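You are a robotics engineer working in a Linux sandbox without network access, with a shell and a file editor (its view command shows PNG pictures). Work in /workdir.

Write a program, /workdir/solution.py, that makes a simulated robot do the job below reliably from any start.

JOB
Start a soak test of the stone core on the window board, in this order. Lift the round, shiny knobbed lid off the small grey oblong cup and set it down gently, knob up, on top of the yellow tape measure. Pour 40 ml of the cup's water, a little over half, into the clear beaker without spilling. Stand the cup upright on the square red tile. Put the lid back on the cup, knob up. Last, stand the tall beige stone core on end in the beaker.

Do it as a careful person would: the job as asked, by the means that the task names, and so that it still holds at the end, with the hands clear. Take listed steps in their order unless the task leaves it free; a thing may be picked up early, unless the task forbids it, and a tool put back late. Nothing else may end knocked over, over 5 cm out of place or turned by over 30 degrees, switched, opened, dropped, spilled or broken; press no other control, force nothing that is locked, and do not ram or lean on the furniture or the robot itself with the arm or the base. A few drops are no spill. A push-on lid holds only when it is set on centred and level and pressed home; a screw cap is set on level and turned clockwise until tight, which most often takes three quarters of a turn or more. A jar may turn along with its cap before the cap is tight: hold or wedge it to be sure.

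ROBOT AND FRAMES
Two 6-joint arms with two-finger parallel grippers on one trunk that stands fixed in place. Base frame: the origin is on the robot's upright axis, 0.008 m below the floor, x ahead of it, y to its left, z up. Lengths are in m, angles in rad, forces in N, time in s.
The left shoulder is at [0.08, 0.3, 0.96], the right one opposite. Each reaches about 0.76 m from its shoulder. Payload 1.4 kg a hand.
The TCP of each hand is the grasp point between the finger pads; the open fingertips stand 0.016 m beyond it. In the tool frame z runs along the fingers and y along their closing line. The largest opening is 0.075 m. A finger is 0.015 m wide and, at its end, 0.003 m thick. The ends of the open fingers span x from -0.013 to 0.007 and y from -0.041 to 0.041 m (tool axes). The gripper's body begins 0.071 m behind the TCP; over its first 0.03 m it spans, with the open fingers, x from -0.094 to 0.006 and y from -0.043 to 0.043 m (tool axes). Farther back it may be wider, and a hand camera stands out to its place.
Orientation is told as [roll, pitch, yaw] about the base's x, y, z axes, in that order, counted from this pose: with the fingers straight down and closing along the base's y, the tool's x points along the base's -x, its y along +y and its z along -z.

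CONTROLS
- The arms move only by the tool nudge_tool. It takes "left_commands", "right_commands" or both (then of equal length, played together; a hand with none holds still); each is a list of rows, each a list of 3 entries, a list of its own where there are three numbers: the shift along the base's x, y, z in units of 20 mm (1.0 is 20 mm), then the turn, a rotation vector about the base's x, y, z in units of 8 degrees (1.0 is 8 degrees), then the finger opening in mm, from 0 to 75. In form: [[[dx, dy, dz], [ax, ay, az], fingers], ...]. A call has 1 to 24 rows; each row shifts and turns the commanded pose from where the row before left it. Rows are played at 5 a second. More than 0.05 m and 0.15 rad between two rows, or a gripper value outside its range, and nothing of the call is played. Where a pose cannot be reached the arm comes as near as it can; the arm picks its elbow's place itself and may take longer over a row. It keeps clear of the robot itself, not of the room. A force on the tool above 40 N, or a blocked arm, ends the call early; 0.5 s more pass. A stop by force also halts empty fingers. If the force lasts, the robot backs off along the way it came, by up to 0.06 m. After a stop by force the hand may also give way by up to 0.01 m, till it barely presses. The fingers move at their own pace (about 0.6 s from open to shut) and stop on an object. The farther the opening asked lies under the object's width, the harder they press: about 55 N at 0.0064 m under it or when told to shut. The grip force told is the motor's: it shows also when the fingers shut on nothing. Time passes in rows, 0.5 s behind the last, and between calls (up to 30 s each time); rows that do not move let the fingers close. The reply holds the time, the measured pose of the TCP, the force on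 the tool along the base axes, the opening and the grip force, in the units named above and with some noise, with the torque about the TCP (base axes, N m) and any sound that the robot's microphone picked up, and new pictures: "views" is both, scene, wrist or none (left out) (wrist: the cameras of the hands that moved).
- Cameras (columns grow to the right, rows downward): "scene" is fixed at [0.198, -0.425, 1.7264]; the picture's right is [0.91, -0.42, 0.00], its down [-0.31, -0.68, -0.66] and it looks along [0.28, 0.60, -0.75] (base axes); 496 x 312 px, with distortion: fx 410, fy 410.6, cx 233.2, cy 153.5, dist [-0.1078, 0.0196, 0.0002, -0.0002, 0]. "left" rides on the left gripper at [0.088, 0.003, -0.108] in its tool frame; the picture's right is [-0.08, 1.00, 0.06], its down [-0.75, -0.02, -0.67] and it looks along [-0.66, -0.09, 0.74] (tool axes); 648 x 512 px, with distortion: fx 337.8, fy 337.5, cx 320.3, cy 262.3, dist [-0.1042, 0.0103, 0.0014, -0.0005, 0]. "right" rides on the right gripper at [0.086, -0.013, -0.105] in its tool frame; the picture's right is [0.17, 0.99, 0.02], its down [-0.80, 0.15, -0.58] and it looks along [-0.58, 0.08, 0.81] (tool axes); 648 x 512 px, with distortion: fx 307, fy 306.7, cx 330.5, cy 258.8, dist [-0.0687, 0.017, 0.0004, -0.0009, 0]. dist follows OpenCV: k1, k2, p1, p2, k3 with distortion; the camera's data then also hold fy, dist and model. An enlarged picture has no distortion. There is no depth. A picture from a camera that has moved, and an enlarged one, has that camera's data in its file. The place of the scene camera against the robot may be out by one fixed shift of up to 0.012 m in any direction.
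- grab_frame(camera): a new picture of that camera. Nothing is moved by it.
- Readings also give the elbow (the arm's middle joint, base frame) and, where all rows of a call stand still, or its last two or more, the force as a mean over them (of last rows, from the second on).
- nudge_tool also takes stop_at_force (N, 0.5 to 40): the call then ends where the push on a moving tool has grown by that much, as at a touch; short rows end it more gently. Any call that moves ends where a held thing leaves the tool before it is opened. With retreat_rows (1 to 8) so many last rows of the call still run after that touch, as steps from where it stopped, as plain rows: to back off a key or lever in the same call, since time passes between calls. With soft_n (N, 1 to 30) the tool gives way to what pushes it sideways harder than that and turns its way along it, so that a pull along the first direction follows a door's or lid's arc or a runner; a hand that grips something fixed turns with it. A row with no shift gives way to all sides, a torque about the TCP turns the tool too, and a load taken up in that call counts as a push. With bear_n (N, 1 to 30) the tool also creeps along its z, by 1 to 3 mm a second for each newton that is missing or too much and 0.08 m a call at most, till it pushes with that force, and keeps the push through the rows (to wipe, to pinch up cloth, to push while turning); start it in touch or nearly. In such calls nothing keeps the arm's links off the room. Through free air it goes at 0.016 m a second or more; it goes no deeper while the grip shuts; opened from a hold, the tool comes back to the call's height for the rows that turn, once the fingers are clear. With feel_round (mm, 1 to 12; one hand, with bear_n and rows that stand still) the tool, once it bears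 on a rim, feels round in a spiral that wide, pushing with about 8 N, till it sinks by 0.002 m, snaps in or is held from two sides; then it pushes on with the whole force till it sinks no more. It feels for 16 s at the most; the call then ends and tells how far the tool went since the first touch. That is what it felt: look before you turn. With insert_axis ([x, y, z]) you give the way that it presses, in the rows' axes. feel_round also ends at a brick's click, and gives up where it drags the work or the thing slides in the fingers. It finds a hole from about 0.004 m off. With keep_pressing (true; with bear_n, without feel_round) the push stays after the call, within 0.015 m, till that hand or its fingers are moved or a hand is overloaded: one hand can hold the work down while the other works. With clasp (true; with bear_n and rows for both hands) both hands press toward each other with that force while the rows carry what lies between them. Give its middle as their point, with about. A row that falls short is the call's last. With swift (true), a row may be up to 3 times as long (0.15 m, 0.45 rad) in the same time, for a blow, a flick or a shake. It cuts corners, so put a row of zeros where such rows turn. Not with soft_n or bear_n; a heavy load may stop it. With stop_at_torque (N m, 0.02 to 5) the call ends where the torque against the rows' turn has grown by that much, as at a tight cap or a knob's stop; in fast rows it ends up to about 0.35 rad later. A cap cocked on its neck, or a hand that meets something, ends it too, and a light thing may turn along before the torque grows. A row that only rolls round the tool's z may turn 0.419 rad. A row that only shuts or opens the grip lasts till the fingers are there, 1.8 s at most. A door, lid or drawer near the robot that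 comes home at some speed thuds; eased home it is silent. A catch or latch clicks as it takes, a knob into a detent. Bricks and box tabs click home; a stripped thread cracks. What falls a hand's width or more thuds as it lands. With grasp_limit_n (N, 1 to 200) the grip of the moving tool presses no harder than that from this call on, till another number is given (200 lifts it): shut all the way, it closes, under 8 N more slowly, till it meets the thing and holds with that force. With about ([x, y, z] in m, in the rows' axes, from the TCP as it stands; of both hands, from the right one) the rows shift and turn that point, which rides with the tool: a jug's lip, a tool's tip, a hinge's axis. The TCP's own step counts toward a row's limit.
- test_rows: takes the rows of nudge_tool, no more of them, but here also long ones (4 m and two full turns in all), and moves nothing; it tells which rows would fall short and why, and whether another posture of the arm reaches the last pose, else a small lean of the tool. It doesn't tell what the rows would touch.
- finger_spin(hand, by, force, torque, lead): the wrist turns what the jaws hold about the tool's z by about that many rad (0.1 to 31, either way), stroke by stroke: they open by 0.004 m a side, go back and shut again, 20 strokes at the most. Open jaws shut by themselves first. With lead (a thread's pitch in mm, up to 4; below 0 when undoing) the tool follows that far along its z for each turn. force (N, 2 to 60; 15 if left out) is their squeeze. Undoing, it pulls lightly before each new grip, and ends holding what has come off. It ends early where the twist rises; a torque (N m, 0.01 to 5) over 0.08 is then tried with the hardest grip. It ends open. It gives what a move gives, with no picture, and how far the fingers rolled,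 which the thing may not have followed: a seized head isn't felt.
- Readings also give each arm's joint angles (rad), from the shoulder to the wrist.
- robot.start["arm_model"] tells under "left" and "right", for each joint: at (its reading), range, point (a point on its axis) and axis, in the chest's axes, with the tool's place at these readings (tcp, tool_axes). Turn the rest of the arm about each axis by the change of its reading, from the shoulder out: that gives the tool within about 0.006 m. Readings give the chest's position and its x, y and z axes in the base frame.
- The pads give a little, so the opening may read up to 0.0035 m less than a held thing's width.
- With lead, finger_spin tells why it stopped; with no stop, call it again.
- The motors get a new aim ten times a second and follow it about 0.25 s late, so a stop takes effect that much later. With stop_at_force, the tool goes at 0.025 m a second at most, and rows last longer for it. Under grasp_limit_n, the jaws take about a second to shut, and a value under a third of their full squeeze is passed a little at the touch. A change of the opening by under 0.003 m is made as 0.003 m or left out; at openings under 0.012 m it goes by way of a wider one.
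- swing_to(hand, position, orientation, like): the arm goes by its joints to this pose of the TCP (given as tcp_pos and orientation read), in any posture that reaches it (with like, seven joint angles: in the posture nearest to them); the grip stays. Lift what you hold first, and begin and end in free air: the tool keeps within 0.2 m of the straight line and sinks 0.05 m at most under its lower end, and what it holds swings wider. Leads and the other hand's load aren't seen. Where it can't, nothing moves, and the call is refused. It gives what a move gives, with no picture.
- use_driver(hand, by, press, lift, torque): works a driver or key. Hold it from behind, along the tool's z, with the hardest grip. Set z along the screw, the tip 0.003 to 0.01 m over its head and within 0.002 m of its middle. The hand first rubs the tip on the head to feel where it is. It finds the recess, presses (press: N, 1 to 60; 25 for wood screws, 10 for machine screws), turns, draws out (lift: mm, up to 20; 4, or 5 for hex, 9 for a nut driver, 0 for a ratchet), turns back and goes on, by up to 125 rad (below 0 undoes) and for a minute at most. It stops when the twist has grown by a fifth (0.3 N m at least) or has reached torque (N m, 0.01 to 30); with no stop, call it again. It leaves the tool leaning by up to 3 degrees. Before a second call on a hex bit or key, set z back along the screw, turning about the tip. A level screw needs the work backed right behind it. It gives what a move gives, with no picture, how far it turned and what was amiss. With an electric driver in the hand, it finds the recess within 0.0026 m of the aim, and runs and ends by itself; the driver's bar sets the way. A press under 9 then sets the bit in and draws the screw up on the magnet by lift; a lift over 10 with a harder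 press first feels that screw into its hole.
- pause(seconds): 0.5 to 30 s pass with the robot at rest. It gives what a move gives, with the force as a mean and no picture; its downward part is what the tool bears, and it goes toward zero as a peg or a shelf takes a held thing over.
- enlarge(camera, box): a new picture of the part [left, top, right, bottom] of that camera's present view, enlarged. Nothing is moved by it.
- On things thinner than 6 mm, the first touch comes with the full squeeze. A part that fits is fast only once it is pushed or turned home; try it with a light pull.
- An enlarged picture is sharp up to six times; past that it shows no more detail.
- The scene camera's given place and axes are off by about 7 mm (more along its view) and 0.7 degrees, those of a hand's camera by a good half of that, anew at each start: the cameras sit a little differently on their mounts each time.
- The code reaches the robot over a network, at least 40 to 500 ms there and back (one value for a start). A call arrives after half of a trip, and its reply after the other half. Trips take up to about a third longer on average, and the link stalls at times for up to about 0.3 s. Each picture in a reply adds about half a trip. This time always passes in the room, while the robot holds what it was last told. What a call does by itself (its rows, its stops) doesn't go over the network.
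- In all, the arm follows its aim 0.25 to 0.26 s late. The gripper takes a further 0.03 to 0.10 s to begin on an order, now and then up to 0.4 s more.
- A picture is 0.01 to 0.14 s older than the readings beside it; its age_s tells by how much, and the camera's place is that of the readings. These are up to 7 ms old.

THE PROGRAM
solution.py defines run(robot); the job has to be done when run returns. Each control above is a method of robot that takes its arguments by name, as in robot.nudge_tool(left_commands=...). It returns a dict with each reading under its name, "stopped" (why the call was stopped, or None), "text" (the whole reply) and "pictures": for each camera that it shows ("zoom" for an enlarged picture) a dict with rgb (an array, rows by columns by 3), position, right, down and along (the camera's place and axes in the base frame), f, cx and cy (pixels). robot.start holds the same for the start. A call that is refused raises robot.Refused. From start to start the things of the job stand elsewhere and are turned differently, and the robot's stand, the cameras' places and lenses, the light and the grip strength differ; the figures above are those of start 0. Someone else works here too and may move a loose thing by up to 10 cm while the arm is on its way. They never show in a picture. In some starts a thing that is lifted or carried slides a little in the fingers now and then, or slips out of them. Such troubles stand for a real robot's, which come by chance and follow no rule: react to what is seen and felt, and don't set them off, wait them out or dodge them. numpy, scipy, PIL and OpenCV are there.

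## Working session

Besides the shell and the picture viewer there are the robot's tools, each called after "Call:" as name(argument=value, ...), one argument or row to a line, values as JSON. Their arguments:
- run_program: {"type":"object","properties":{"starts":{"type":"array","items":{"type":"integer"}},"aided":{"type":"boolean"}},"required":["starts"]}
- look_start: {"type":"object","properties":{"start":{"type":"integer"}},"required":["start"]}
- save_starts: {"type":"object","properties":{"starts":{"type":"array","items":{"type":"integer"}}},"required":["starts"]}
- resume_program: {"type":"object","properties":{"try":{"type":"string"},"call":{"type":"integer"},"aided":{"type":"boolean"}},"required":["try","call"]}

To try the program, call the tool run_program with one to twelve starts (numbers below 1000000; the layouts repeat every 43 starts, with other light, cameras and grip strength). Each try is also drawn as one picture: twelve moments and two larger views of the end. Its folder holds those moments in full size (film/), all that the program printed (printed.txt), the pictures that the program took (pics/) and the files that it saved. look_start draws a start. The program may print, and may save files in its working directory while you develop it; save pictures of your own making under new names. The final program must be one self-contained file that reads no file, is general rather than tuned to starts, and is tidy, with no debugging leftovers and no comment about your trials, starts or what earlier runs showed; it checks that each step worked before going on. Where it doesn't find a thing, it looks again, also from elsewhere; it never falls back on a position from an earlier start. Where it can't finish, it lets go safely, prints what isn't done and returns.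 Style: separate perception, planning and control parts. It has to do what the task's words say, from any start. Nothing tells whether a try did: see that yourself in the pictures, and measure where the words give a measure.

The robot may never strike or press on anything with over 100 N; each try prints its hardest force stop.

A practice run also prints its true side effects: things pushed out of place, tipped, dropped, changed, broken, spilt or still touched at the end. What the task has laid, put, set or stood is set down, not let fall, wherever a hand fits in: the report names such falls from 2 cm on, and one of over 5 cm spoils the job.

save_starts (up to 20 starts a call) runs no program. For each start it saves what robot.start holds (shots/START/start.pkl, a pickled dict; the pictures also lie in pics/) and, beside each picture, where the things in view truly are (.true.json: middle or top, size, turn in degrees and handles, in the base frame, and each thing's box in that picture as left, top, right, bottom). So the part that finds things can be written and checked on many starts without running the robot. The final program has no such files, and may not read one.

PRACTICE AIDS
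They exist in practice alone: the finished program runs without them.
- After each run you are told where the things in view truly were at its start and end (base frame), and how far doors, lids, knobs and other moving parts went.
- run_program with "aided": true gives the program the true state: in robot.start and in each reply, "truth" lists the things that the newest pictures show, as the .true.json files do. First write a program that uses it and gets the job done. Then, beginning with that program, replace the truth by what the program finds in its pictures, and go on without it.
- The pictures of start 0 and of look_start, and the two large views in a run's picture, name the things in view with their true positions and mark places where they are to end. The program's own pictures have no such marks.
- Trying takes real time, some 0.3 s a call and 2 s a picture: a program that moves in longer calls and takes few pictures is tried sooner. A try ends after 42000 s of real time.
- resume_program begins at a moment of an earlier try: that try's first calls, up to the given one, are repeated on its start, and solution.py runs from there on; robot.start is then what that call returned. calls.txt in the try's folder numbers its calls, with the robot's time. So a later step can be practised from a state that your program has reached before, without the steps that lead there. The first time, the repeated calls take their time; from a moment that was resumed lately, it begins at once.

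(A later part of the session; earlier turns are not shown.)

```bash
                        self.hand.face(replace(thing, pose=pose(point), shape=SEARCHED), self.hand.aim)
                        self.hand.look()
            if thing.missing:
                raise Trouble(f"the {thing.name} can't be found")

    def withdraw(self):
        with suppress(Trouble):
            self.hand.go(RESTS[self.hand.side])


def run(robot):
    Job(robot).run()
E
python3 - <<'E'
p='/workdir/src/50_planning.py'; s=open(p).read()
s=s.replace('''def grasps(shape):''','''def turned_like(thing, frame):
    """Of the poses in which a thing looks as it stands, the one that is turned like a frame."""
    frames = same_poses(thing)
    return frames[(frames[:, :3, 0] @ frame[:3, 0]).argmax()]


def squared(grip):
    """A thing's pose in the tool frame, once the fingers have shut on it."""
    return pose(grip[:3, 3] * [1, 0, 1], about(1, np.arctan2(-grip[2, 0], grip[0, 0])))


def grasps(shape):''')
s=s.replace('''    def frames(self, thing):''','''    def holds(self, thing):
        """Whether a thing stands there, well within the edges of the base."""
        if self.base is None:
            return norm(thing.foot - self.point) < 0.02
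        off = abs((thing.foot - self.point) @ self.base.pose[:3, :3])
        leeway = {CUP: (0.008, 0.0045), TILE: (0.02, 0.02)}.get(self.base.shape, (0.011, 0.011))
        return not thing.missing and (off < (*leeway, 0.006)).all()

    def frames(self, thing):''')
s=s.replace('''    def hold(self, frames''','''    def allows(self, path):
        """Whether a path is just about within reach and clear."""
        joints, spare = self.linkage.inverse(path)
        return spare.min() > 0 and self._clearance(path, joints).min() > 0.001

    def hold(self, frames''')
open(p,'w').write(s)
p='/workdir/src/25_things.py'; s=open(p).read()
s=s.replace("BEAKER_FLOOR = 0.003\n","SEARCHED = Shape([[(0, 80), (90, 80)]], {}, [(0, 80)])\nBEAKER_FLOOR = 0.003\n")
open(p,'w').write(s)
p='/workdir/src/75_hand.py'; s=open(p).read()
a=s.index('    def let_go('); b=s.index('    def pour(')
s=s[:a]+'''    def let_go(self):
        """Hand the weight over to what is underneath, open the fingers and draw them back."""
        thing, self.held, self.load = self.held, None, 0.0
        self.move(self.aim)
        thing.pose = self.tool @ self.grip
        self.set_fingers(thing.opening)
        self.move(backed(self.aim))

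    def back_off(self):
        """After trouble, get clear of the things nearby."""
        with suppress(Trouble):
            self.check_grip()
        if self.held:
            low = self.scene.beaker.top[2] + 0.02 - (self.aim @ self.grip)[2, 3]
            path = line(self.aim, shifted(self.aim, max(low, 0) * UP))
        else:
            self.set_fingers(WIDE_OPEN)
            path = line(self.aim, backed(self.aim))
        self.follow(path[:1 + np.cumprod(self.errors.linkage.inverse(path[1:])[1] > 0.03).sum()], SLOW)

'''+s[b:]
open(p,'w').write(s)
E
cat >> src/00_head.py <<'E'


class OutOfReach(Trouble):
    """A hand can't do its task with the grasp that it has."""
E
sed -i "s/return sol.Arm(types/return sol.Hand(types/" dev/util.py
cat > dev/spy.py <<'E'
import pickle as _pk, time as _tm, traceback as _tb
cv2.setNumThreads(1)
np.set_printoptions(precision=1,suppress=True,linewidth=220)
_LOG=open('trace.txt','w'); _REC=open('rec.pkl','wb'); _ST=dict(n=0,t=0,pic=0,truth={},job=None)
def _say(*a): print('[%d %.0fs]'%(_ST['n'],_ST['t']),*a,file=_LOG,flush=True)
class _Spy:
    def __init__(s,robot): s.robot=robot; s.start=robot.start; s.Refused=robot.Refused; _pk.dump(('start',{},dict(robot.start)),_REC)
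    def __getattr__(s,name):
        def call(**k):
            r=getattr(s.robot,name)(**k); _ST['n']+=1; _ST['t']=r.get('time_s',_ST['t']); _pk.dump((name,k,dict(r)),_REC); _REC.flush()
            for t in r.get('truth') or []:
                o=_ST['truth'].get(t['name']); _ST['truth'][t['name']]=t; j=_ST['job']
                held=[_N[h.held.name] for h in j.hands if h.held]
                if o and not o.get('held') and t['name'] not in held and norm(np.subtract(t['centre'],o['centre']))>.004: _say('!! TRUE MOVE',t['name'],o['centre'],t['centre'],t.get('tilt'))
                t['held']=t['name'] in held
            if r.get('stopped'): _say('!! STOPPED',r['stopped'],[l for l in r['text'].split('\n') if not l.startswith(('left','right','chest'))])
            return r
        return call
_N={'lid':'plug','cup':'gauging cup','tape measure':'tape measure','core':'stone core','beaker':'test beaker','tile':'lifted quarry tile'}
def _wrap(cls,name,after):
    f=getattr(cls,name)
    def g(self,*a,**k):
        r=f(self,*a,**k); after(self,r,*a,**k); return r
    setattr(cls,name,g)
def _announce(cls,name):
    f=getattr(cls,name)
    def g(self,*a,**k):
        _say('>>',getattr(self,'side',''),name,*[x.name for x in a if isinstance(x,Thing)],'cpu %.0f'%_tm.process_time())
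        try: return f(self,*a,**k)
        except Trouble as e: _say('!! TROUBLE in',name,e); raise
    setattr(cls,name,g)
for _n in 'take put pour measure_water inspect back_off let_go'.split(): _announce(Hand,_n)
def _sent(self,r,c,**k):
    e=step_between(self.aim,self.tool); q=self.errors.nominal.inverse(self.command)[0]
    _say('   mv',self.side[0],len(c),'at',np.int32(self.aim[:3,3]*1000),'err',e[:3]*1000,e[3:]/DEG,'open %.1f'%(1000*self.posture.opening))
    _pk.dump(('joints',dict(side=self.side,n=len(c),cmd=q,read=self.posture.joints,way=self.way,trim=self.trim,load=self.load,t=_ST['t']),{}),_REC)
_wrap(Arm,'_send',_sent)
_FITS=[]
_wrap(OutlineFitter,'fit',lambda self,r,frame:_FITS.append((self.outline,r,frame)))
def _looked(self,seen):
    o=[]
    for ol,f,fr in _FITS:
        for t in self.scene.things:
            if ol==t.shape.outline and f.shown>.2: o.append('%s%s %d/%d %s%s'%('H:' if t is self.held else '+' if t in seen else '?' if t.missing else '.',t.name[:4],100*f.shown,100*f.support,(f.pose-fr)[:3,3]*1000,step_between(fr,f.pose)[3:]/DEG if t is self.held else ''))
    _FITS.clear(); _say('   look',*o)
    if _ST['truth']:
        o=[]
        for t in seen+[self.held]*bool(self.held):
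            T=_ST['truth'].get(_N[t.name])
            if T: o.append('%s %s%s'%(t.name[:4],np.int32(np.round(((t.foot+t.top)/2-T['centre'])*1000)),' tilt %.1f/%d'%(lean(t.pose)/DEG,T['tilt']) if t is self.held else ''))
        _say('     vs truth',*o)
_wrap(Hand,'look',_looked)
_al=Board.align
def _align(self,view,*a):
    t=view.tool; ok=_al(self,view,*a); e=step_between(t,view.tool)
    if not ok or norm(e[:3])>.0007: _say('     align',ok,e[:3]*1000,e[3:]/DEG)
    return ok
Board.align=_align
_wrap(Tactics,'next_move',lambda self,m,*a:_say('== move',m.arm.side,m.thing.name,'to',m.place.base.name if m.place.base else 'spot','pitch %.0f cost %.1f'%(180-lean(m.hold.grasp)/DEG,m.cost)))
_wrap(Hand,'measure_water',lambda self,v:_say('== water %.1f'%(v/ML)))
def run(robot):
    try:
        _ST['job']=j=Job(_Spy(robot)); j.run()
    except Exception: _say(_tb.format_exc()); print(_tb.format_exc()[-500:])
    _say('end cpu %.0f'%_tm.process_time())
E
cat > dev/dry.py <<'E'
def _dry(self,volume,keep):
    beaker=self.scene.beaker
    way,cost=self.planner().pour(beaker,inv(self.grip)); _say('== dry pour',way/DEG,cost)
    if np.isinf(cost): raise OutOfReach('no pour')
    t=pouring(beaker,*way,0)@inv(self.grip); self.inspect(beaker,t); self.go(t); self.look()
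Hand.pour=_dry
E
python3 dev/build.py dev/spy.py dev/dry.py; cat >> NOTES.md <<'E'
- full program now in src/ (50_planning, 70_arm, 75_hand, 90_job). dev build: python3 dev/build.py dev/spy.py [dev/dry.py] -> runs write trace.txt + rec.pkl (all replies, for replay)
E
cat > tmp/kin.py <<'E'
"""kinematic simulation of the whole job with true poses"""
import sys,time,types; sys.path.insert(0,'/workdir/dev')
from util import *; import sol; from sol import *
ROWS=[0]; OUT=[]
def _send(self,c,**k):
    j,sp=self.errors.nominal.inverse(c); ROWS[0]+=len(c)+4
    if sp.min()<-.03: OUT.append('!limit %.2f'%sp.min())
    self._note(self.aim,self.opening or W[0]); self.command=c[-1]
W=[0]; Arm._send=_send; ArmErrors.true_tool=lambda s,p:p.tool
def pic(self):
    v=copy(self.view); v.posture=self.posture; v.given=self.aim@self.mount; v.place(); self.view=v; ROWS[0]+=4; return v
Arm.picture=pic; Arm.close_up=lambda s,p:None; sol.seat=lambda v,t,g:g; sol.calibrate_mount=lambda v:None; Board.align=lambda *a:True
def mw(v,c): return 74*ML if J.full is None else 34*ML
sol.gauge=mw
def chk(self,t,v):
    s=max([x[2] for x in self._fitter(t,[v])._sightings(t.pose)] or [0]); SH[t.name]=s
    if s>.5: t.missing=False
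    return s>.3
SH={}; Scene.check=chk
tk=Hand.take
def take(self,t,h): W[0]=t.width; OUT.append(self.side[0].upper()+':'+t.name); tk(self,t,h)
Hand.take=take
rk=Planner.route
def route(self,a,b):
    p=rk(self,a,b); run=np.r_[0,norm(np.diff(p[:,:3,3],axis=0),axis=1).cumsum()]; c=self._clearance(p,self.linkage.inverse(p)[0]); r=self._risk(c,run[:,None])
    if r>.4: k=(np.minimum(c[0],c[-1])-c.min(0)).argmax(); OUT.append('risk%.1f(o%d %dmm)'%(r,k,1000*c.min(0)[k]))
    return p
Planner.route=route
sol.print=lambda *a: OUT.append(' '.join(map(str,a))) if not str(a[0]).startswith(('Done','Poured')) else None
def jiggle(S,rng):
    t=S.things[rng.integers(1,6)]
    for _ in range(100):
        d=about(2,rng.uniform(0,7))[:,0]*rng.uniform(.04,.1); P=shifted(t.pose,d)@pose(rotation=about(2,rng.uniform(-.5,.5))); X=apply(P,skin(t.shape.corners,.01)); B=apply(inv(S.board.frame),X)
        if B[:,0].min()>.01 and B[:,0].max()<.255 and B[:,1].min()>.14 and B[:,1].max()<.81 and min(x.distance(X).min() for o in S.things[1:] if o is not t for x in o.solids())>.012:
            t.pose=P
            if t is S.cup: S.lid.pose=shifted(S.lid.pose,d)
            return t.name
for s in eval(sys.argv[1]):
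    S=true_scene(s%100); OUT.clear(); ROWS[0]=0; t=time.process_time()
    if s>=100: OUT.append('(%s moved)'%jiggle(S,np.random.default_rng(s)))
    J=Job(types.SimpleNamespace(start=start(s%100),pause=lambda seconds:0,Refused=KeyError))
    def survey_():
        J.scene=J.left.scene=S
        for h,p in ((J.left,TOURS['left'][-1]),(J.right,RESTS['right'])): h.aim=p; h._note(p,.075)
    J.survey=survey_; J.run(); print(s,'sim %.0fs cpu %.0fs'%(ROWS[0]*.2,time.process_time()-t),*OUT[:14],flush=True)
E
(OMP_NUM_THREADS=1 python3 tmp/kin.py "range(0,33,2)" > tmp/o1 2>&1 &  OMP_NUM_THREADS=1 python3 tmp/kin.py "range(1,33,2)" > tmp/o2 2>&1; wait); sort -n tmp/o1 tmp/o2 | cut -c1-230
```

```text
0 sim 155s cpu 6s L:lid risk5.9(o0 40mm) risk3.8(o7 28mm) risk4.2(o7 39mm) risk5.9(o0 40mm) L:cup risk4.9(o6 31mm) risk4.1(o4 23mm) risk5.1(o0 40mm) risk5.1(o0 40mm) risk5.1(o0 40mm) risk5.3(o3 37mm) risk5.4(o13 25mm) L:lid
1 sim 205s cpu 8s L:lid risk5.9(o0 40mm) risk4.2(o0 40mm) risk4.2(o0 40mm) risk5.6(o13 34mm) R:cup risk5.5(o0 40mm) risk4.3(o11 29mm) risk5.5(o0 40mm) risk4.8(o2 24mm) risk5.6(o13 31mm) L:cup risk5.5(o0 40mm) risk4.0(o6 24mm)
2 sim 161s cpu 6s L:lid risk5.9(o0 40mm) risk3.8(o10 27mm) risk3.7(o10 30mm) risk5.5(o13 26mm) L:cup risk4.9(o13 27mm) risk4.0(o4 28mm) risk5.0(o5 39mm) risk4.4(o12 29mm) risk4.2(o12 24mm) risk5.2(o13 30mm) risk5.6(o13 32mm) L:lid
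3 sim 162s cpu 6s L:lid risk5.9(o0 40mm) risk3.8(o7 27mm) risk3.8(o0 40mm) risk5.9(o0 40mm) L:cup risk5.2(o10 23mm) risk2.5(o9 20mm) risk4.6(o12 26mm) risk4.3(o12 27mm) risk4.8(o3 35mm) risk5.1(o13 29mm) risk5.5(o7 30mm) L:lid
4 sim 167s cpu 6s L:lid risk5.8(o9 38mm) risk4.0(o1 36mm) risk3.8(o10 24mm) risk5.5(o13 27mm) L:cup risk3.8(o6 23mm) risk3.0(o4 23mm) risk5.1(o0 40mm) risk4.6(o12 27mm) risk4.7(o3 30mm) risk5.5(o0 40mm) risk5.9(o0 40mm) L:lid
5 sim 86s cpu 7s L:lid risk5.9(o0 40mm) risk4.0(o5 19mm) risk4.2(o0 40mm) risk5.5(o13 27mm) R:cup risk5.5(o0 40mm) risk5.1(o0 24mm) risk5.5(o0 40mm) Trouble: there is no clear way for the hand Trouble: there is no clear way for th
6 sim 238s cpu 8s L:lid risk5.9(o0 40mm) risk4.2(o0 40mm) risk3.9(o7 34mm) risk5.6(o13 34mm) R:cup risk5.5(o0 40mm) risk5.1(o0 24mm) risk5.5(o0 40mm) risk4.7(o2 24mm) risk5.9(o0 40mm) L:cup risk5.5(o0 40mm) risk4.3(o9 17mm)
7 sim 160s cpu 6s L:lid risk5.9(o0 40mm) risk3.9(o6 32mm) risk3.8(o4 30mm) risk5.9(o0 40mm) L:cup risk4.4(o6 25mm) risk3.5(o4 22mm) risk4.9(o0 40mm) risk4.7(o12 25mm) risk4.7(o12 25mm) risk5.2(o13 21mm) risk5.6(o13 19mm) L:lid
8 sim 209s cpu 8s L:lid risk5.9(o0 40mm) risk3.8(o5 24mm) risk3.8(o10 26mm) risk5.6(o13 21mm) R:cup risk4.4(o4 33mm) risk4.1(o4 30mm) risk5.5(o0 40mm) risk5.1(o2 28mm) risk5.9(o0 40mm) L:cup risk5.3(o4 36mm) risk3.2(o4 22mm)
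9 sim 164s cpu 6s L:lid risk5.9(o0 40mm) risk4.2(o0 40mm) risk4.2(o0 40mm) risk5.9(o0 40mm) L:cup risk3.9(o6 23mm) risk3.6(o6 20mm) risk5.0(o6 39mm) risk4.6(o12 20mm) risk5.1(o0 40mm) risk5.5(o0 40mm) risk5.5(o13 29mm) L:lid
10 sim 164s cpu 6s L:lid risk5.9(o0 40mm) risk3.8(o10 29mm) risk3.9(o10 31mm) risk5.6(o13 22mm) L:cup risk5.5(o0 40mm) risk3.3(o12 22mm) risk5.0(o6 38mm) risk4.0(o12 20mm) risk4.6(o0 40mm) risk5.1(o13 26mm) risk5.3(o13 25mm) L:lid
11 sim 238s cpu 7s L:lid risk5.9(o0 40mm) risk4.1(o5 36mm) risk3.8(o0 40mm) risk5.5(o13 28mm) R:cup risk5.5(o0 40mm) risk5.1(o0 25mm) risk5.5(o0 40mm) risk5.1(o7 25mm) risk5.9(o0 40mm) L:cup risk4.8(o13 20mm) risk3.8(o4 21mm)
12 sim 160s cpu 5s L:lid risk5.9(o0 40mm) risk4.0(o5 34mm) risk4.2(o0 40mm) risk5.9(o0 40mm) L:cup risk4.9(o13 18mm) risk3.2(o4 24mm) risk3.5(o6 21mm) risk3.3(o6 19mm) risk4.7(o3 35mm) risk5.5(o7 10mm) risk5.6(o7 32mm) L:lid
13 sim 182s cpu 8s L:lid risk5.9(o0 40mm) risk3.8(o0 40mm) risk4.2(o0 40mm) L:core risk5.5(o0 40mm) risk4.0(o6 30mm) risk5.1(o13 24mm) risk5.2(o13 28mm) L:cup risk4.8(o6 13mm) risk3.1(o4 22mm) risk4.7(o0 40mm) risk4.7(o8 21mm)
14 sim 196s cpu 5s L:lid risk5.9(o0 40mm) risk4.2(o0 40mm) risk3.8(o0 40mm) risk5.9(o0 40mm) L:cup risk5.5(o0 40mm) risk3.4(o6 31mm) risk4.9(o10 35mm) Trouble: there is no place to look from risk5.1(o0 40mm) risk4.9(o10 35mm) Trou
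15 sim 205s cpu 8s L:lid risk5.9(o0 40mm) risk3.8(o10 28mm) risk3.8(o0 40mm) risk5.6(o13 33mm) R:cup risk5.1(o13 29mm) risk5.1(o0 24mm) risk5.5(o0 40mm) risk5.5(o2 14mm) risk5.5(o13 31mm) L:cup risk5.5(o0 40mm) risk2.8(o4 23mm)
16 sim 157s cpu 6s L:lid risk5.9(o0 40mm) risk3.8(o10 22mm) risk4.2(o0 40mm) risk5.5(o13 22mm) L:cup risk5.5(o0 40mm) risk3.3(o6 19mm) risk4.4(o6 29mm) risk4.1(o6 29mm) risk5.1(o0 40mm) risk5.5(o0 40mm) risk5.3(o13 31mm) L:lid
17 sim 202s cpu 7s L:lid risk5.9(o0 40mm) risk4.2(o0 40mm) risk4.2(o0 40mm) risk5.5(o13 26mm) R:cup risk5.5(o0 40mm) risk5.1(o0 25mm) risk5.5(o0 40mm) risk5.1(o2 28mm) risk5.9(o0 40mm) L:cup risk5.5(o0 40mm) risk3.8(o4 16mm)
18 sim 158s cpu 6s L:lid risk5.9(o0 40mm) risk3.8(o10 27mm) risk3.8(o10 25mm) risk5.5(o13 23mm) L:cup risk5.5(o0 40mm) risk3.8(o4 26mm) risk4.6(o6 31mm) risk4.6(o12 26mm) risk5.1(o0 40mm) risk5.5(o0 40mm) risk5.9(o0 40mm) L:lid
19 sim 154s cpu 6s L:lid risk5.9(o0 40mm) risk3.8(o7 30mm) risk3.9(o10 21mm) risk5.5(o13 24mm) L:cup risk5.5(o0 40mm) risk3.1(o4 15mm) risk3.7(o4 23mm) risk3.9(o6 22mm) risk5.1(o0 40mm) risk5.4(o7 13mm) risk5.6(o0 40mm) L:lid
20 sim 156s cpu 6s L:lid risk5.9(o0 40mm) risk3.8(o7 25mm) risk3.8(o7 25mm) risk5.9(o0 40mm) L:cup risk5.5(o0 40mm) risk4.1(o4 24mm) risk4.7(o12 24mm) risk4.5(o12 24mm) risk5.0(o9 38mm) risk5.4(o0 40mm) risk5.7(o0 40mm) L:lid
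21 sim 165s cpu 6s L:lid risk5.9(o0 40mm) risk3.8(o10 31mm) risk3.8(o10 30mm) risk5.5(o13 28mm) L:cup risk3.6(o6 18mm) risk2.9(o12 21mm) risk4.4(o12 22mm) risk4.6(o5 36mm) risk4.9(o3 37mm) risk5.1(o13 27mm) risk5.6(o13 22mm) L:lid
22 sim 158s cpu 6s L:lid risk5.9(o0 40mm) risk4.0(o7 35mm) risk3.8(o7 30mm) risk5.9(o0 40mm) L:cup risk5.5(o0 40mm) risk3.8(o6 22mm) risk4.7(o12 28mm) risk5.0(o0 40mm) risk5.1(o0 40mm) risk5.5(o0 40mm) risk5.3(o13 29mm) L:lid
23 sim 205s cpu 7s L:lid risk5.9(o0 40mm) risk3.8(o7 28mm) risk3.8(o7 25mm) risk5.7(o10 35mm) R:cup risk5.1(o0 40mm) risk5.0(o0 24mm) risk5.5(o0 40mm) risk5.5(o13 27mm) risk5.9(o0 40mm) L:cup risk5.5(o0 40mm) risk4.2(o7 27mm)
24 sim 155s cpu 6s L:lid risk5.9(o0 40mm) risk4.2(o0 40mm) risk3.8(o7 25mm) risk5.9(o0 40mm) L:cup risk5.5(o0 40mm) risk4.7(o9 29mm) risk5.1(o0 40mm) risk4.9(o0 40mm) risk5.1(o0 40mm) risk5.5(o0 40mm) risk5.2(o13 26mm) L:lid
25 sim 205s cpu 8s L:lid risk5.9(o0 40mm) risk3.9(o5 19mm) risk3.8(o10 31mm) risk5.5(o13 26mm) R:cup risk5.5(o0 40mm) risk5.1(o0 24mm) risk5.5(o0 40mm) risk5.5(o0 40mm) risk5.5(o13 22mm) L:cup risk5.5(o0 40mm) risk4.3(o7 29mm)
26 sim 153s cpu 6s L:lid risk5.9(o0 40mm) risk4.1(o0 40mm) risk4.1(o0 40mm) risk5.8(o10 38mm) L:cup risk5.1(o6 32mm) risk3.0(o4 19mm) risk4.3(o5 33mm) risk4.2(o12 33mm) risk4.9(o3 36mm) L:lid risk5.0(o3 29mm) risk3.9(o7 23mm)
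27 sim 164s cpu 6s L:lid risk5.9(o0 40mm) risk3.5(o10 25mm) risk3.7(o10 31mm) risk5.5(o13 22mm) L:cup risk4.7(o6 25mm) risk3.2(o4 19mm) risk4.8(o5 35mm) risk4.3(o12 25mm) risk4.7(o3 31mm) risk4.7(o13 25mm) risk5.4(o13 25mm) L:lid
28 sim 202s cpu 8s L:lid risk5.9(o0 40mm) risk3.8(o7 28mm) risk3.8(o7 25mm) risk5.5(o10 28mm) R:cup risk5.5(o0 40mm) risk4.8(o8 34mm) risk5.5(o0 40mm) risk4.7(o2 25mm) risk5.9(o0 40mm) L:cup risk5.5(o0 40mm) risk4.6(o9 34mm)
29 sim 63s cpu 7s risk5.9(o0 40mm) R:lid risk5.9(o0 40mm) risk4.2(o0 40mm) risk3.8(o4 23mm) risk5.3(o2 17mm) Trouble: there is no place to look from Trouble: there is no place to look from Trouble: there is no place to look from T
30 sim 161s cpu 6s L:lid risk5.9(o0 40mm) risk3.8(o10 30mm) risk3.5(o10 24mm) risk5.6(o13 33mm) L:cup risk4.7(o6 28mm) risk4.1(o4 25mm) risk4.4(o6 24mm) risk3.5(o6 14mm) risk4.3(o12 27mm) risk5.0(o13 30mm) risk5.5(o13 32mm) L:lid
31 sim 164s cpu 6s L:lid risk5.9(o0 40mm) risk3.9(o7 32mm) risk3.7(o7 23mm) risk5.6(o10 33mm) L:cup risk5.5(o0 40mm) risk3.0(o9 24mm) risk4.7(o12 30mm) risk4.7(o12 30mm) risk4.7(o3 29mm) risk5.1(o10 29mm) risk5.1(o7 25mm) L:lid
32 sim 158s cpu 6s L:lid risk5.9(o0 40mm) risk4.2(o0 40mm) risk4.2(o0 40mm) risk5.6(o13 33mm) L:cup risk4.7(o6 29mm) risk3.3(o4 21mm) risk4.8(o12 34mm) risk4.4(o12 30mm) risk5.1(o0 40mm) risk5.5(o7 29mm) risk5.6(o0 40mm) L:lid
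```

```bash
cd /workdir && wc -l src/* dev/*.py
```

```text
    31 src/00_head.py
   128 src/10_geometry.py
   161 src/20_robot.py
   167 src/25_things.py
   243 src/30_views.py
   220 src/35_board.py
   153 src/40_finding.py
   325 src/50_planning.py
   119 src/70_arm.py
   186 src/75_hand.py
   144 src/90_job.py
     6 dev/build.py
     6 dev/dry.py
    19 dev/ex1.py
    11 dev/ex2.py
    39 dev/ex2b.py
    22 dev/ex3.py
    26 dev/ex4.py
    36 dev/ex5.py
    21 dev/ex6.py
    55 dev/kin.py
  1897 dev/sol.py
    65 dev/spy.py
    89 dev/util.py
    85 dev/vis0.py
  4254 total
```

```bash
cd /workdir && cat src/00_head* src/10_geometry* src/20_robot* src/25_things*
```

```text
"""Start a soak test: lid aside, 40 ml into the beaker, cup on the tile, lid back, core in.

The parts, in order: geometry, models of the robot and the things, perception, planning,
control, and the job itself. Lengths are in m, angles in rad, poses are 4 x 4 matrices.
"""
from contextlib import contextmanager, suppress
from copy import copy
from dataclasses import dataclass, field, replace
from functools import cached_property, lru_cache, partial
from itertools import combinations, product

import cv2
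import numpy as np
from numpy.linalg import inv, norm
from scipy.optimize import brentq
from scipy.signal import find_peaks
from scipy.spatial import ConvexHull
from scipy.spatial.transform import Rotation

DEG = np.pi / 180
ML = 1e-6
DOSE = 40 * ML
UP = np.array([0.0, 0.0, 1.0])


class Trouble(Exception):
    """A step did not work."""


class OutOfReach(Trouble):
    """A hand can't do its task with the grasp that it has."""
# ======================================================================================
# Geometry
# ======================================================================================

def turn(vector):
    """The rotation matrices of rotation vectors."""
    vector = np.asarray(vector, float)
    matrices = Rotation.from_rotvec(vector.reshape(-1, 3)).as_matrix()
    return matrices.reshape(vector.shape[:-1] + (3, 3))


def turn_of(matrix):
    """The rotation vectors of rotation matrices."""
    return Rotation.from_matrix(matrix).as_rotvec()


def about(axis, angle):
    """Rotations about the x (0), y (1) or z (2) axis."""
    angle = np.asarray(angle, float)
    i, j = (axis + 1) % 3, (axis + 2) % 3
    matrix = np.zeros(angle.shape + (3, 3))
    matrix[..., axis, axis] = 1
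    matrix[..., i, i] = matrix[..., j, j] = np.cos(angle)
    matrix[..., j, i] = np.sin(angle)
    matrix[..., i, j] = -matrix[..., j, i]
    return matrix


def pose(position=(0, 0, 0), rotation=np.eye(3)):
    """Poses from positions and rotations."""
    position = np.asarray(position, float)
    result = np.zeros(np.broadcast_shapes(position.shape[:-1], rotation.shape[:-2]) + (4, 4))
    result[..., :3, :3], result[..., :3, 3], result[..., 3, 3] = rotation, position, 1
    return result


def apply(frame, points):
    """Points of a frame (or of each of many frames) in the frame's parent."""
    points = np.asarray(points, float)
    if points.ndim == 1:
        return frame[..., :3, :3] @ points + frame[..., :3, 3]
    return points @ np.swapaxes(frame[..., :3, :3], -1, -2) + frame[..., None, :3, 3]


def shifted(frame, shift):
    """Poses moved along the parent's axes."""
    return pose(frame[..., :3, 3] + shift, frame[..., :3, :3])


def nudged(frame, step):
    """A pose shifted by step[:3] and turned on the spot by step[3:], in the parent's axes."""
    return pose(frame[:3, 3] + step[..., :3], turn(step[..., 3:]) @ frame[:3, :3])


def step_between(first, second):
    """The steps that nudge the first poses into the second ones."""
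    rotation = second[..., :3, :3] @ np.swapaxes(first[..., :3, :3], -1, -2)
    return np.concatenate([(second - first)[..., :3, 3], turn_of(rotation)], -1)


def line(*stations, count=12):
    """Poses along straight lines through the stations."""
    shares = np.linspace(0, 1, count)[:, None]
    return np.vstack([nudged(first, shares * step_between(first, second))
                      for first, second in zip(stations, stations[1:])])


def arc(first, second, centre, count=24):
    """Poses from the first to the second that swing round an upright axis through the centre."""
    swings = np.linspace(*(bearing(end[:3, 3] - centre) for end in (first, second)), count)
    frames = pose(centre, about(2, swings))
    return frames @ line(inv(frames[0]) @ first, inv(frames[-1]) @ second, count=count)


def lean(frame):
    """The angle between a frame's z axis and the vertical."""
    return np.arccos(np.clip(frame[..., 2, 2], -1, 1))


def bearing(vector):
    """The compass angle of vectors in the level plane."""
    return np.arctan2(vector[..., 1], vector[..., 0])


def grid(*axes):
    """All combinations of the values, as one flat array for each argument."""
    return [values.ravel() for values in np.meshgrid(*axes, indexing="ij")]


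def box(xs, ys, zs):
    """The corners of a box."""
    return np.array(list(product(xs, ys, zs)), float)


def skin(corners, spacing):
    """Points spread over the edges of the corners' convex hull."""
    ends = corners[ConvexHull(corners).simplices]
    points = np.linspace(ends, np.roll(ends, 1, 1), 12).reshape(-1, 3)
    return points[np.unique(np.round(points / spacing), axis=0, return_index=True)[1]]


class Solid:
    """The convex hull of some points, as an obstacle to hands and to sight."""

    def __init__(self, points):
        planes = ConvexHull(points).equations
        planes = planes[np.unique(planes.round(3), axis=0, return_index=True)[1]]
        self.normals = planes[:, :3].astype(np.float32)
        self.offsets = planes[:, 3:].astype(np.float32)
        self.bounds = points.min(0), points.max(0)

    def _heights(self, points):
        return self.normals @ points.reshape(-1, 3).astype(np.float32).T + self.offsets

    def distance(self, points, far=0.04):
        """How far points lie outside at least, up to a limit; negative inside."""
        near = ((points > self.bounds[0] - far) & (points < self.bounds[1] + far)).all(-1)
        result = np.full(near.shape, far)
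        result[near] = np.minimum(self._heights(points[near]).max(0), far)
        return result

    def hides(self, eye, points):
        """Whether the solid lies between the eye and each of the points."""
        near, far = self._heights(np.broadcast_to(eye, points.shape)), self._heights(points)
        crossing = near / np.where(near == far, 1e-9, near - far)
        enters = np.where(near >= far, crossing, 0).max(0, initial=0)
        leaves = np.where(near < far, crossing, 1).min(0, initial=1)
        return (enters < leaves).reshape(points.shape[:-1])
# ======================================================================================
# Model of the robot
# ======================================================================================

JOINTS = [0, 1, 3, 4, 5, 6]
FINGERS_DOWN = np.diag([-1.0, 1.0, -1.0])
WIDE_OPEN = 0.075

# One finger in the tool frame, with y counted outward from its pad.
FINGER = np.array([
    [0.007, 0, 0.016], [0.007, 0.004, 0.016], [-0.008, 0, 0.016], [-0.008, 0.004, 0.016],
    [0.007, 0, -0.071], [0.007, 0.025, -0.071], [0.007, 0.025, -0.053],
    [-0.088, 0, -0.071], [-0.088, 0.025, -0.071]])
PALM = box((-0.094, 0.006), (-0.047, 0.047), (-0.102, -0.071))
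MOTOR = box((-0.074, -0.014), (-0.03, 0.03), (-0.16, -0.1))
CAMERA = box((-0.014, 0, 0.014), (-0.014, 0.014), (-0.03, -0.015, 0))
ARM_RADIUS = 0.04
DECK = box((-0.3, 0.16), (-0.45, 0.45), (0, 0.9))
# The edges of a finger that the hand's camera sees, as chains of points.
FINGER_EDGES = [[[0.0061, 0.0009, 0.0147], [0.0056, 0.0029, 0.015], [0.0061, 0.0075, -0.0128],
                 [0.0066, 0.0237, -0.0531]],
                [[-0.0171, 0.0002, 0.0029], [-0.0511, 0.0025, -0.0347]]]


def aimed(pitch, heading, roll=0.0):
    """Tool rotations: the fingers swung up from straight down toward a heading, and rolled."""
    return about(2, heading) @ about(1, -np.asarray(pitch)) @ FINGERS_DOWN @ about(2, roll)


def both_fingers(points, opening):
    """Points of one finger, on each of the two fingers."""
    return [(np.asarray(points) + [0, opening / 2, 0]) * [1, side, 1] for side in (1, -1)]


@lru_cache(16)
def hand_solids(opening):
    """The hand's parts in the tool frame."""
    return [Solid(part) for part in both_fingers(FINGER, opening) + [PALM, MOTOR]]


@dataclass
class Posture:
    """What an arm's motors tell at one moment, its load (kg), and the way each joint last went."""
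    tool: np.ndarray
    joints: np.ndarray
    opening: float = WIDE_OPEN
    load: float = 0.0
    way: np.ndarray = field(default_factory=lambda: np.zeros(6))


class Linkage:
    """The kinematics of one arm. Joint angles are counted alike for both arms."""

    MASSES = np.array([1.4, 1.0, 0.85, 0.6])

    def __init__(self, start, side):
        model = start["arm_model"][side]
        mirror = -1 if side == "left" else 1
        ranges = np.array(model["range"])[JOINTS].T - [0, 0, 0, 0, np.pi / 2, 0]
        self.limits = np.sort(ranges * [mirror, 1, 1, 1, mirror, mirror], axis=0)
        foot, shoulder, elbow, wrist, swivel, roll = np.array(model["point"])[JOINTS]
        axes, tcp = np.array(model["tool_axes"]), np.array(model["tcp"])
        self.base = np.r_[foot[:2], shoulder[2]] + start["chest position"]
        self.tilt = np.eye(3)
        self.offset = norm((shoulder - foot)[:2])
        self.upper, self.fore = norm(elbow - shoulder), norm(wrist - elbow)
        self.straight = model["at"][3] - np.arccos(
            (elbow - shoulder) @ (wrist - elbow) / self.upper / self.fore)
        self.neck = norm(np.cross(swivel - wrist, model["axis"][5]))
        self.swivel = np.array([axes[0] @ (roll - tcp), 0, axes[2] @ (swivel - tcp)])

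    def forward(self, joints):
        """The tool's pose, the places of shoulder, elbow, wrist and swivel, the joints' axes."""
        q = np.moveaxis(joints, -1, 0)
        yaw = self.tilt @ about(2, q[0])
        neck = yaw @ about(1, q[1] + q[2] + q[3])
        tool = neck @ about(0, q[4]) @ about(2, q[5])
        shoulder = self.base + self.offset * yaw[..., 0]
        elbow = shoulder + self.upper * (yaw @ about(1, q[1]))[..., 2]
        wrist = elbow + self.fore * (yaw @ about(1, q[1] + q[2] - self.straight))[..., 2]
        swivel = wrist + self.neck * neck[..., 2]
        axes = [yaw[..., 2], yaw[..., 1], yaw[..., 1], yaw[..., 1], neck[..., 0], tool[..., 2]]
        return (pose(swivel - tool @ self.swivel, tool),
                np.stack([shoulder, elbow, wrist, swivel], -2), np.stack(axes, -2))

    def inverse(self, tool):
        """Joint angles for tool poses, and the angle left to the nearest limit or full stretch."""
        swivel = (apply(tool, self.swivel) - self.base) @ self.tilt
        yaw = bearing(swivel)
        local = about(2, -yaw) @ self.tilt.T @ tool[..., :3, :3]
        neck = np.arctan2(local[..., 0, 2], local[..., 2, 2]) % (2 * np.pi)
        out = norm(swivel[..., :2], axis=-1) - self.offset - self.neck * np.sin(neck)
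        up = swivel[..., 2] - self.neck * np.cos(neck)
        cosine = (out**2 + up**2 - self.upper**2 - self.fore**2) / (2 * self.upper * self.fore)
        bend = np.arccos(np.clip(cosine, -1, 1))
        shoulder = np.arctan2(out, up) - np.arctan2(
            self.fore * np.sin(bend), self.upper + self.fore * np.cos(bend))
        elbow = bend + self.straight
        joints = np.stack([yaw, shoulder, elbow, neck - shoulder - elbow,
                           -np.arcsin(np.clip(local[..., 1, 2], -1, 1)),
                           np.arctan2(local[..., 1, 0], local[..., 1, 1])], -1)
        spare = np.minimum(joints - self.limits[0], self.limits[1] - joints)
        spare[..., 4] -= 0.2
        return joints, np.minimum(spare.min(-1), (bend - 0.3) / 2 - np.maximum(cosine - 1, 0))

    def torques(self, joints, load, masses=MASSES):
        """The torque of gravity on each joint, from the links' masses and a load (kg)."""
        tool, places, axes = self.forward(joints)
        shoulder, elbow, wrist, swivel = np.moveaxis(places, -2, 0)
        centres = np.stack([(shoulder + elbow) / 2, (elbow + wrist) / 2, swivel,
                            apply(tool, PALM.mean(0)), tool[..., :3, 3]], -2)
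        pivots = np.array([0, 0, 1, 2, 3, 3])
        borne = 9.81 * np.r_[masses, load] * (np.arange(5) >= pivots[:, None])
        levers = borne @ centres - borne.sum(1)[:, None] * places[..., pivots, :]
        return (np.cross(levers, -UP) * axes).sum(-1)


class ArmErrors:
    """How an arm and its camera truly stand against their readings.

    The values: six joint offsets, a shift and a tilt of the arm's base, and the step that
    corrects the camera's place in the tool frame.
    """

    OFFSETS, SHIFT, TILT, MOUNT = slice(0, 6), slice(6, 9), slice(9, 11), slice(11, 17)
    SPREAD = np.array([0.01] * 3 + [0.05] * 3 + [0.008] * 3 + [0.003, 0.02]
                      + [0.0005] * 3 + [0.005] * 3)
    DRIFT = np.array([0.0004] * 3 + [0.001] * 3 + [0] * 11)
    # The gears' give (rad for each N m), and their play toward gravity and against the last move.
    GIVE = np.array([0, 0.00065, 0.0012, 0.0046, 0.0046, 0.0046])
    PLAY = np.array([0, 0, 0, 0, 0.0028, 0])
    BACKLASH = np.array([0.0024, 0, 0, 0, 0.0006, 0.0006])

    def __init__(self, linkage):
        self.nominal = linkage
        self.values, self.covariance = np.zeros(len(self.SPREAD)), np.diag(self.SPREAD**2)

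    @property
    def linkage(self):
        """The arm's kinematics, from where its base truly stands."""
        linkage = copy(self.nominal)
        linkage.base = linkage.base + self.values[self.SHIFT]
        linkage.tilt = turn([*self.values[self.TILT], 0])
        linkage.limits = np.clip(linkage.limits + self.values[self.OFFSETS], *linkage.limits)
        return linkage

    def offsets(self, joints, load, way):
        """The true joint angles less their readings."""
        torques = self.nominal.torques(joints, load)
        return (self.values[self.OFFSETS] + self.GIVE * torques
                + self.PLAY * np.tanh(torques / 0.05) - self.BACKLASH * way)

    def true_tool(self, posture):
        """Where the tool truly is."""
        offsets = self.offsets(posture.joints, posture.load, posture.way)
        return self.linkage.forward(posture.joints + offsets)[0]

    def correct(self, camera, posture):
        """The true poses of the hand's camera and of the tool."""
        tool, mount = self.true_tool(posture), inv(posture.tool) @ camera
        return tool @ nudged(np.eye(4), self.values[self.MOUNT]) @ mount, tool
# ======================================================================================
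# Models of the things
# ======================================================================================

def ring(height, half_length, half_width=None, radius=None, count=40):
    """A level circle, or a level oblong with round corners."""
    half_width, radius = half_width or half_length, radius or half_length
    angles = (np.arange(count) + 0.5) * 2 * np.pi / count
    outward = np.c_[np.cos(angles), np.sin(angles)]
    corners = np.sign(outward) * [half_length - radius, half_width - radius]
    return np.c_[corners + radius * outward / np.cos(np.pi / count), np.full(count, height)]


def edge_points(edges, spacing):
    """Points, tangents and shades along groups of straight edges, each (begins, ends, shade).

    The shade is 1 if an edge is lighter on its right, -1 if on its left, 0 if that isn't known.
    """
    begins, ends = (np.vstack([group[k] for group in edges]) for k in (0, 1))
    shades = np.concatenate([np.full(len(group[0]), group[2]) for group in edges])
    lengths = norm(ends - begins, axis=1)
    run = np.cumsum(lengths)
    places = np.arange(spacing / 2, run[-1], spacing)
    edge = np.searchsorted(run, places)
    tangents = (ends - begins)[edge] / lengths[edge, None]
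    return ends[edge] - (run[edge] - places)[:, None] * tangents, tangents, shades[edge]


class Shape:
    """A thing's form, with the origin in the middle of its foot and x along its length.

    Each convex part is a stack of rings (mm). Lines are rings that show from above besides the
    parts' contours, each with its shade: 1 if it is lighter outside. Marks are the rings that
    the thing is first spotted by.
    """

    def __init__(self, parts, lines, marks, size=1.0):
        self.parts, self.lines, self.marks, self.size = parts, lines, marks, size
        self.meshes = [self.rings(part) for part in parts]
        self.hulls = [self.rings(part, 12).reshape(-1, 3) for part in parts]
        self.corners = np.vstack(self.hulls)
        self.skin = skin(self.corners, 0.03)
        self.height = self.corners[:, 2].max()
        self.round = len(marks[0]) == 2

    def rings(self, rows, count=40):
        return np.array([ring(*np.multiply(row, self.size / 1000), count=count) for row in rows])

    def scaled(self, size):
        return Shape(self.parts, self.lines, self.marks, size)

    def outline(self, eye):
        """Points, tangents and shades of the edges that show from the eye."""
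        edges = [(*pair, 0) for mesh in self.meshes for pair in self._contour(mesh, eye)]
        edges += [(line, np.roll(line, -1, 0), shade)
                  for line, shade in zip(self.rings(self.lines), self.lines.values())
                  if eye[2] > line[0, 2]]
        return edge_points(edges, 0.0025)

    @staticmethod
    def _contour(mesh, eye):
        beside = np.roll(mesh, -1, 1)
        normals = np.cross((beside - mesh)[1:], np.diff(mesh, axis=0))
        facing = (normals * (eye - mesh[1:])).sum(-1) > 0
        bands = np.vstack([eye[2] < mesh[0, :, 2], facing, eye[2] > mesh[-1, :, 2]])
        level, rising = bands[1:] != bands[:-1], facing != np.roll(facing, 1, 1)
        return (mesh[level], beside[level]), (mesh[:-1][rising], mesh[1:][rising])


LID = Shape([[(0, 26), (3, 34), (3.6, 34), (7.5, 6)], [(8, 3.5), (17, 3.5)],
             [(17.6, 5.5), (19, 9.3), (25, 9.3), (26.6, 5.5)]], {}, [(3.3, 34)])
CUP = Shape([[(0, 39.3, 19.3, 5), (1.5, 42.7, 22.7, 8.3), (5, 44.2, 24.2, 9.8),
              (73.8, 50, 30, 11), (75, 49.2, 29.2, 10.2)]],
            {(74.7, 47.5, 27.5, 8.5): 1}, [(75, 48.7, 28.7, 10)])
BEAKER = Shape([[(0, 37.4), (89.5, 41)]],
               {(89.5, 37.5): 1, (89.5, 41): -1, (2.6, 35.1): -1}, [(89.5, 39.2), (2.6, 35.1)])
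CORE = Shape([[(0, 27), (2.7, 27.7), (142.5, 27.7), (145, 25.2)]], {}, [(143, 27.3)])
TILE = Shape([[(0, 75, 75, 3), (17, 75, 75, 3), (19.5, 73, 73, 3)]], {}, [(18, 74.5, 74.5, 3)])
TAPE = Shape([[(0, 28, 21, 5), (4.6, 34, 28, 10), (12, 37.4, 29.4, 14.4),
               (37.6, 37.4, 29.4, 14.4), (47, 34.6, 26, 11.6), (52, 25, 17, 5)]],
             {(53, 13.6, 13.6, 1): 0}, [(54, 14, 14, 1), (44, 37, 29, 13)], 1.03)
SEARCHED = Shape([[(0, 80), (90, 80)]], {}, [(0, 80)])
BEAKER_FLOOR = 0.003


@dataclass(eq=False)
class Thing:
    """A thing of the job. While it is missing, its pose is where it was last seen.

    It counts as seen where its outline has the least support. It is gripped across its width,
    with the force (N); its mass is in kg.
    """
    name: str
    shape: Shape
    least: float
    width: float = 0.0
    force: float = 0.0
    mass: float = 0.0
    pose: np.ndarray = field(default_factory=pose)
    missing: bool = True

    @property
    def foot(self):
        return self.pose[:3, 3]

    @property
    def top(self):
        return apply(self.pose, self.shape.height * UP)

    @property
    def opening(self):
        """How wide the fingers open around it."""
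        return min(self.width + 0.022, WIDE_OPEN)

    @contextmanager
    def supposed(self, frame):
        """Let it stand elsewhere for a while, in thought."""
        self.pose, real = frame, self.pose
        try:
            yield
        finally:
            self.pose = real

    def solids(self, frame=None):
        """Its parts, where it stands or at another pose."""
        return [Solid(apply(self.pose if frame is None else frame, hull))
                for hull in self.shape.hulls]


class Hollow:
    """The inside of the cup, in the cup's frame."""

    FLOOR, RIM, SLOPE = 0.003, 0.075, 0.084
    # Water stops running while it still stands this high over the lip.
    MENISCUS = 0.002

    def __init__(self):
        self.rim = self.waterline(self.RIM)
        self.mouth = Solid(np.r_[self.rim - 0.01 * UP, self.rim + 0.01 * UP])

    def waterline(self, level):
        inward = (self.RIM - level) * self.SLOPE
        return ring(level, 0.0475 - inward, 0.0275 - inward, 0.0085 - inward / 5)

    def volume(self, level, up=UP):
        """The volume under a level, which is counted along the direction that is up."""
        floor = self.waterline(self.FLOOR)
        begins, ends = np.r_[floor, floor], np.r_[self.rim, np.roll(floor, 1, 0)]
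        first, second = begins @ up - level, ends @ up - level
        cut = first * second < 0
        shares = first[cut] / (first - second)[cut]
        wet = np.r_[floor[floor @ up < level], begins[cut] + shares[:, None] * (ends - begins)[cut]]
        return ConvexHull(wet, qhull_options="QJ").volume if cut.any() else 0.0

    def capacity(self, rotation):
        """What the cup keeps when it is tilted like this."""
        up = rotation[2]
        return self.volume(min((self.rim @ up).min() + self.MENISCUS, 0.9 * self.RIM * up[2]), up)

    def shows(self, eye, points):
        """Whether points in it show through its mouth."""
        rise = np.maximum(eye[..., 2:], self.RIM + 1e-3) - points[..., 2:]
        crossings = points + (eye - points) * (self.RIM - points[..., 2:]) / rise
        return self.mouth.distance(crossings) < -0.002


HOLLOW = Hollow()
```

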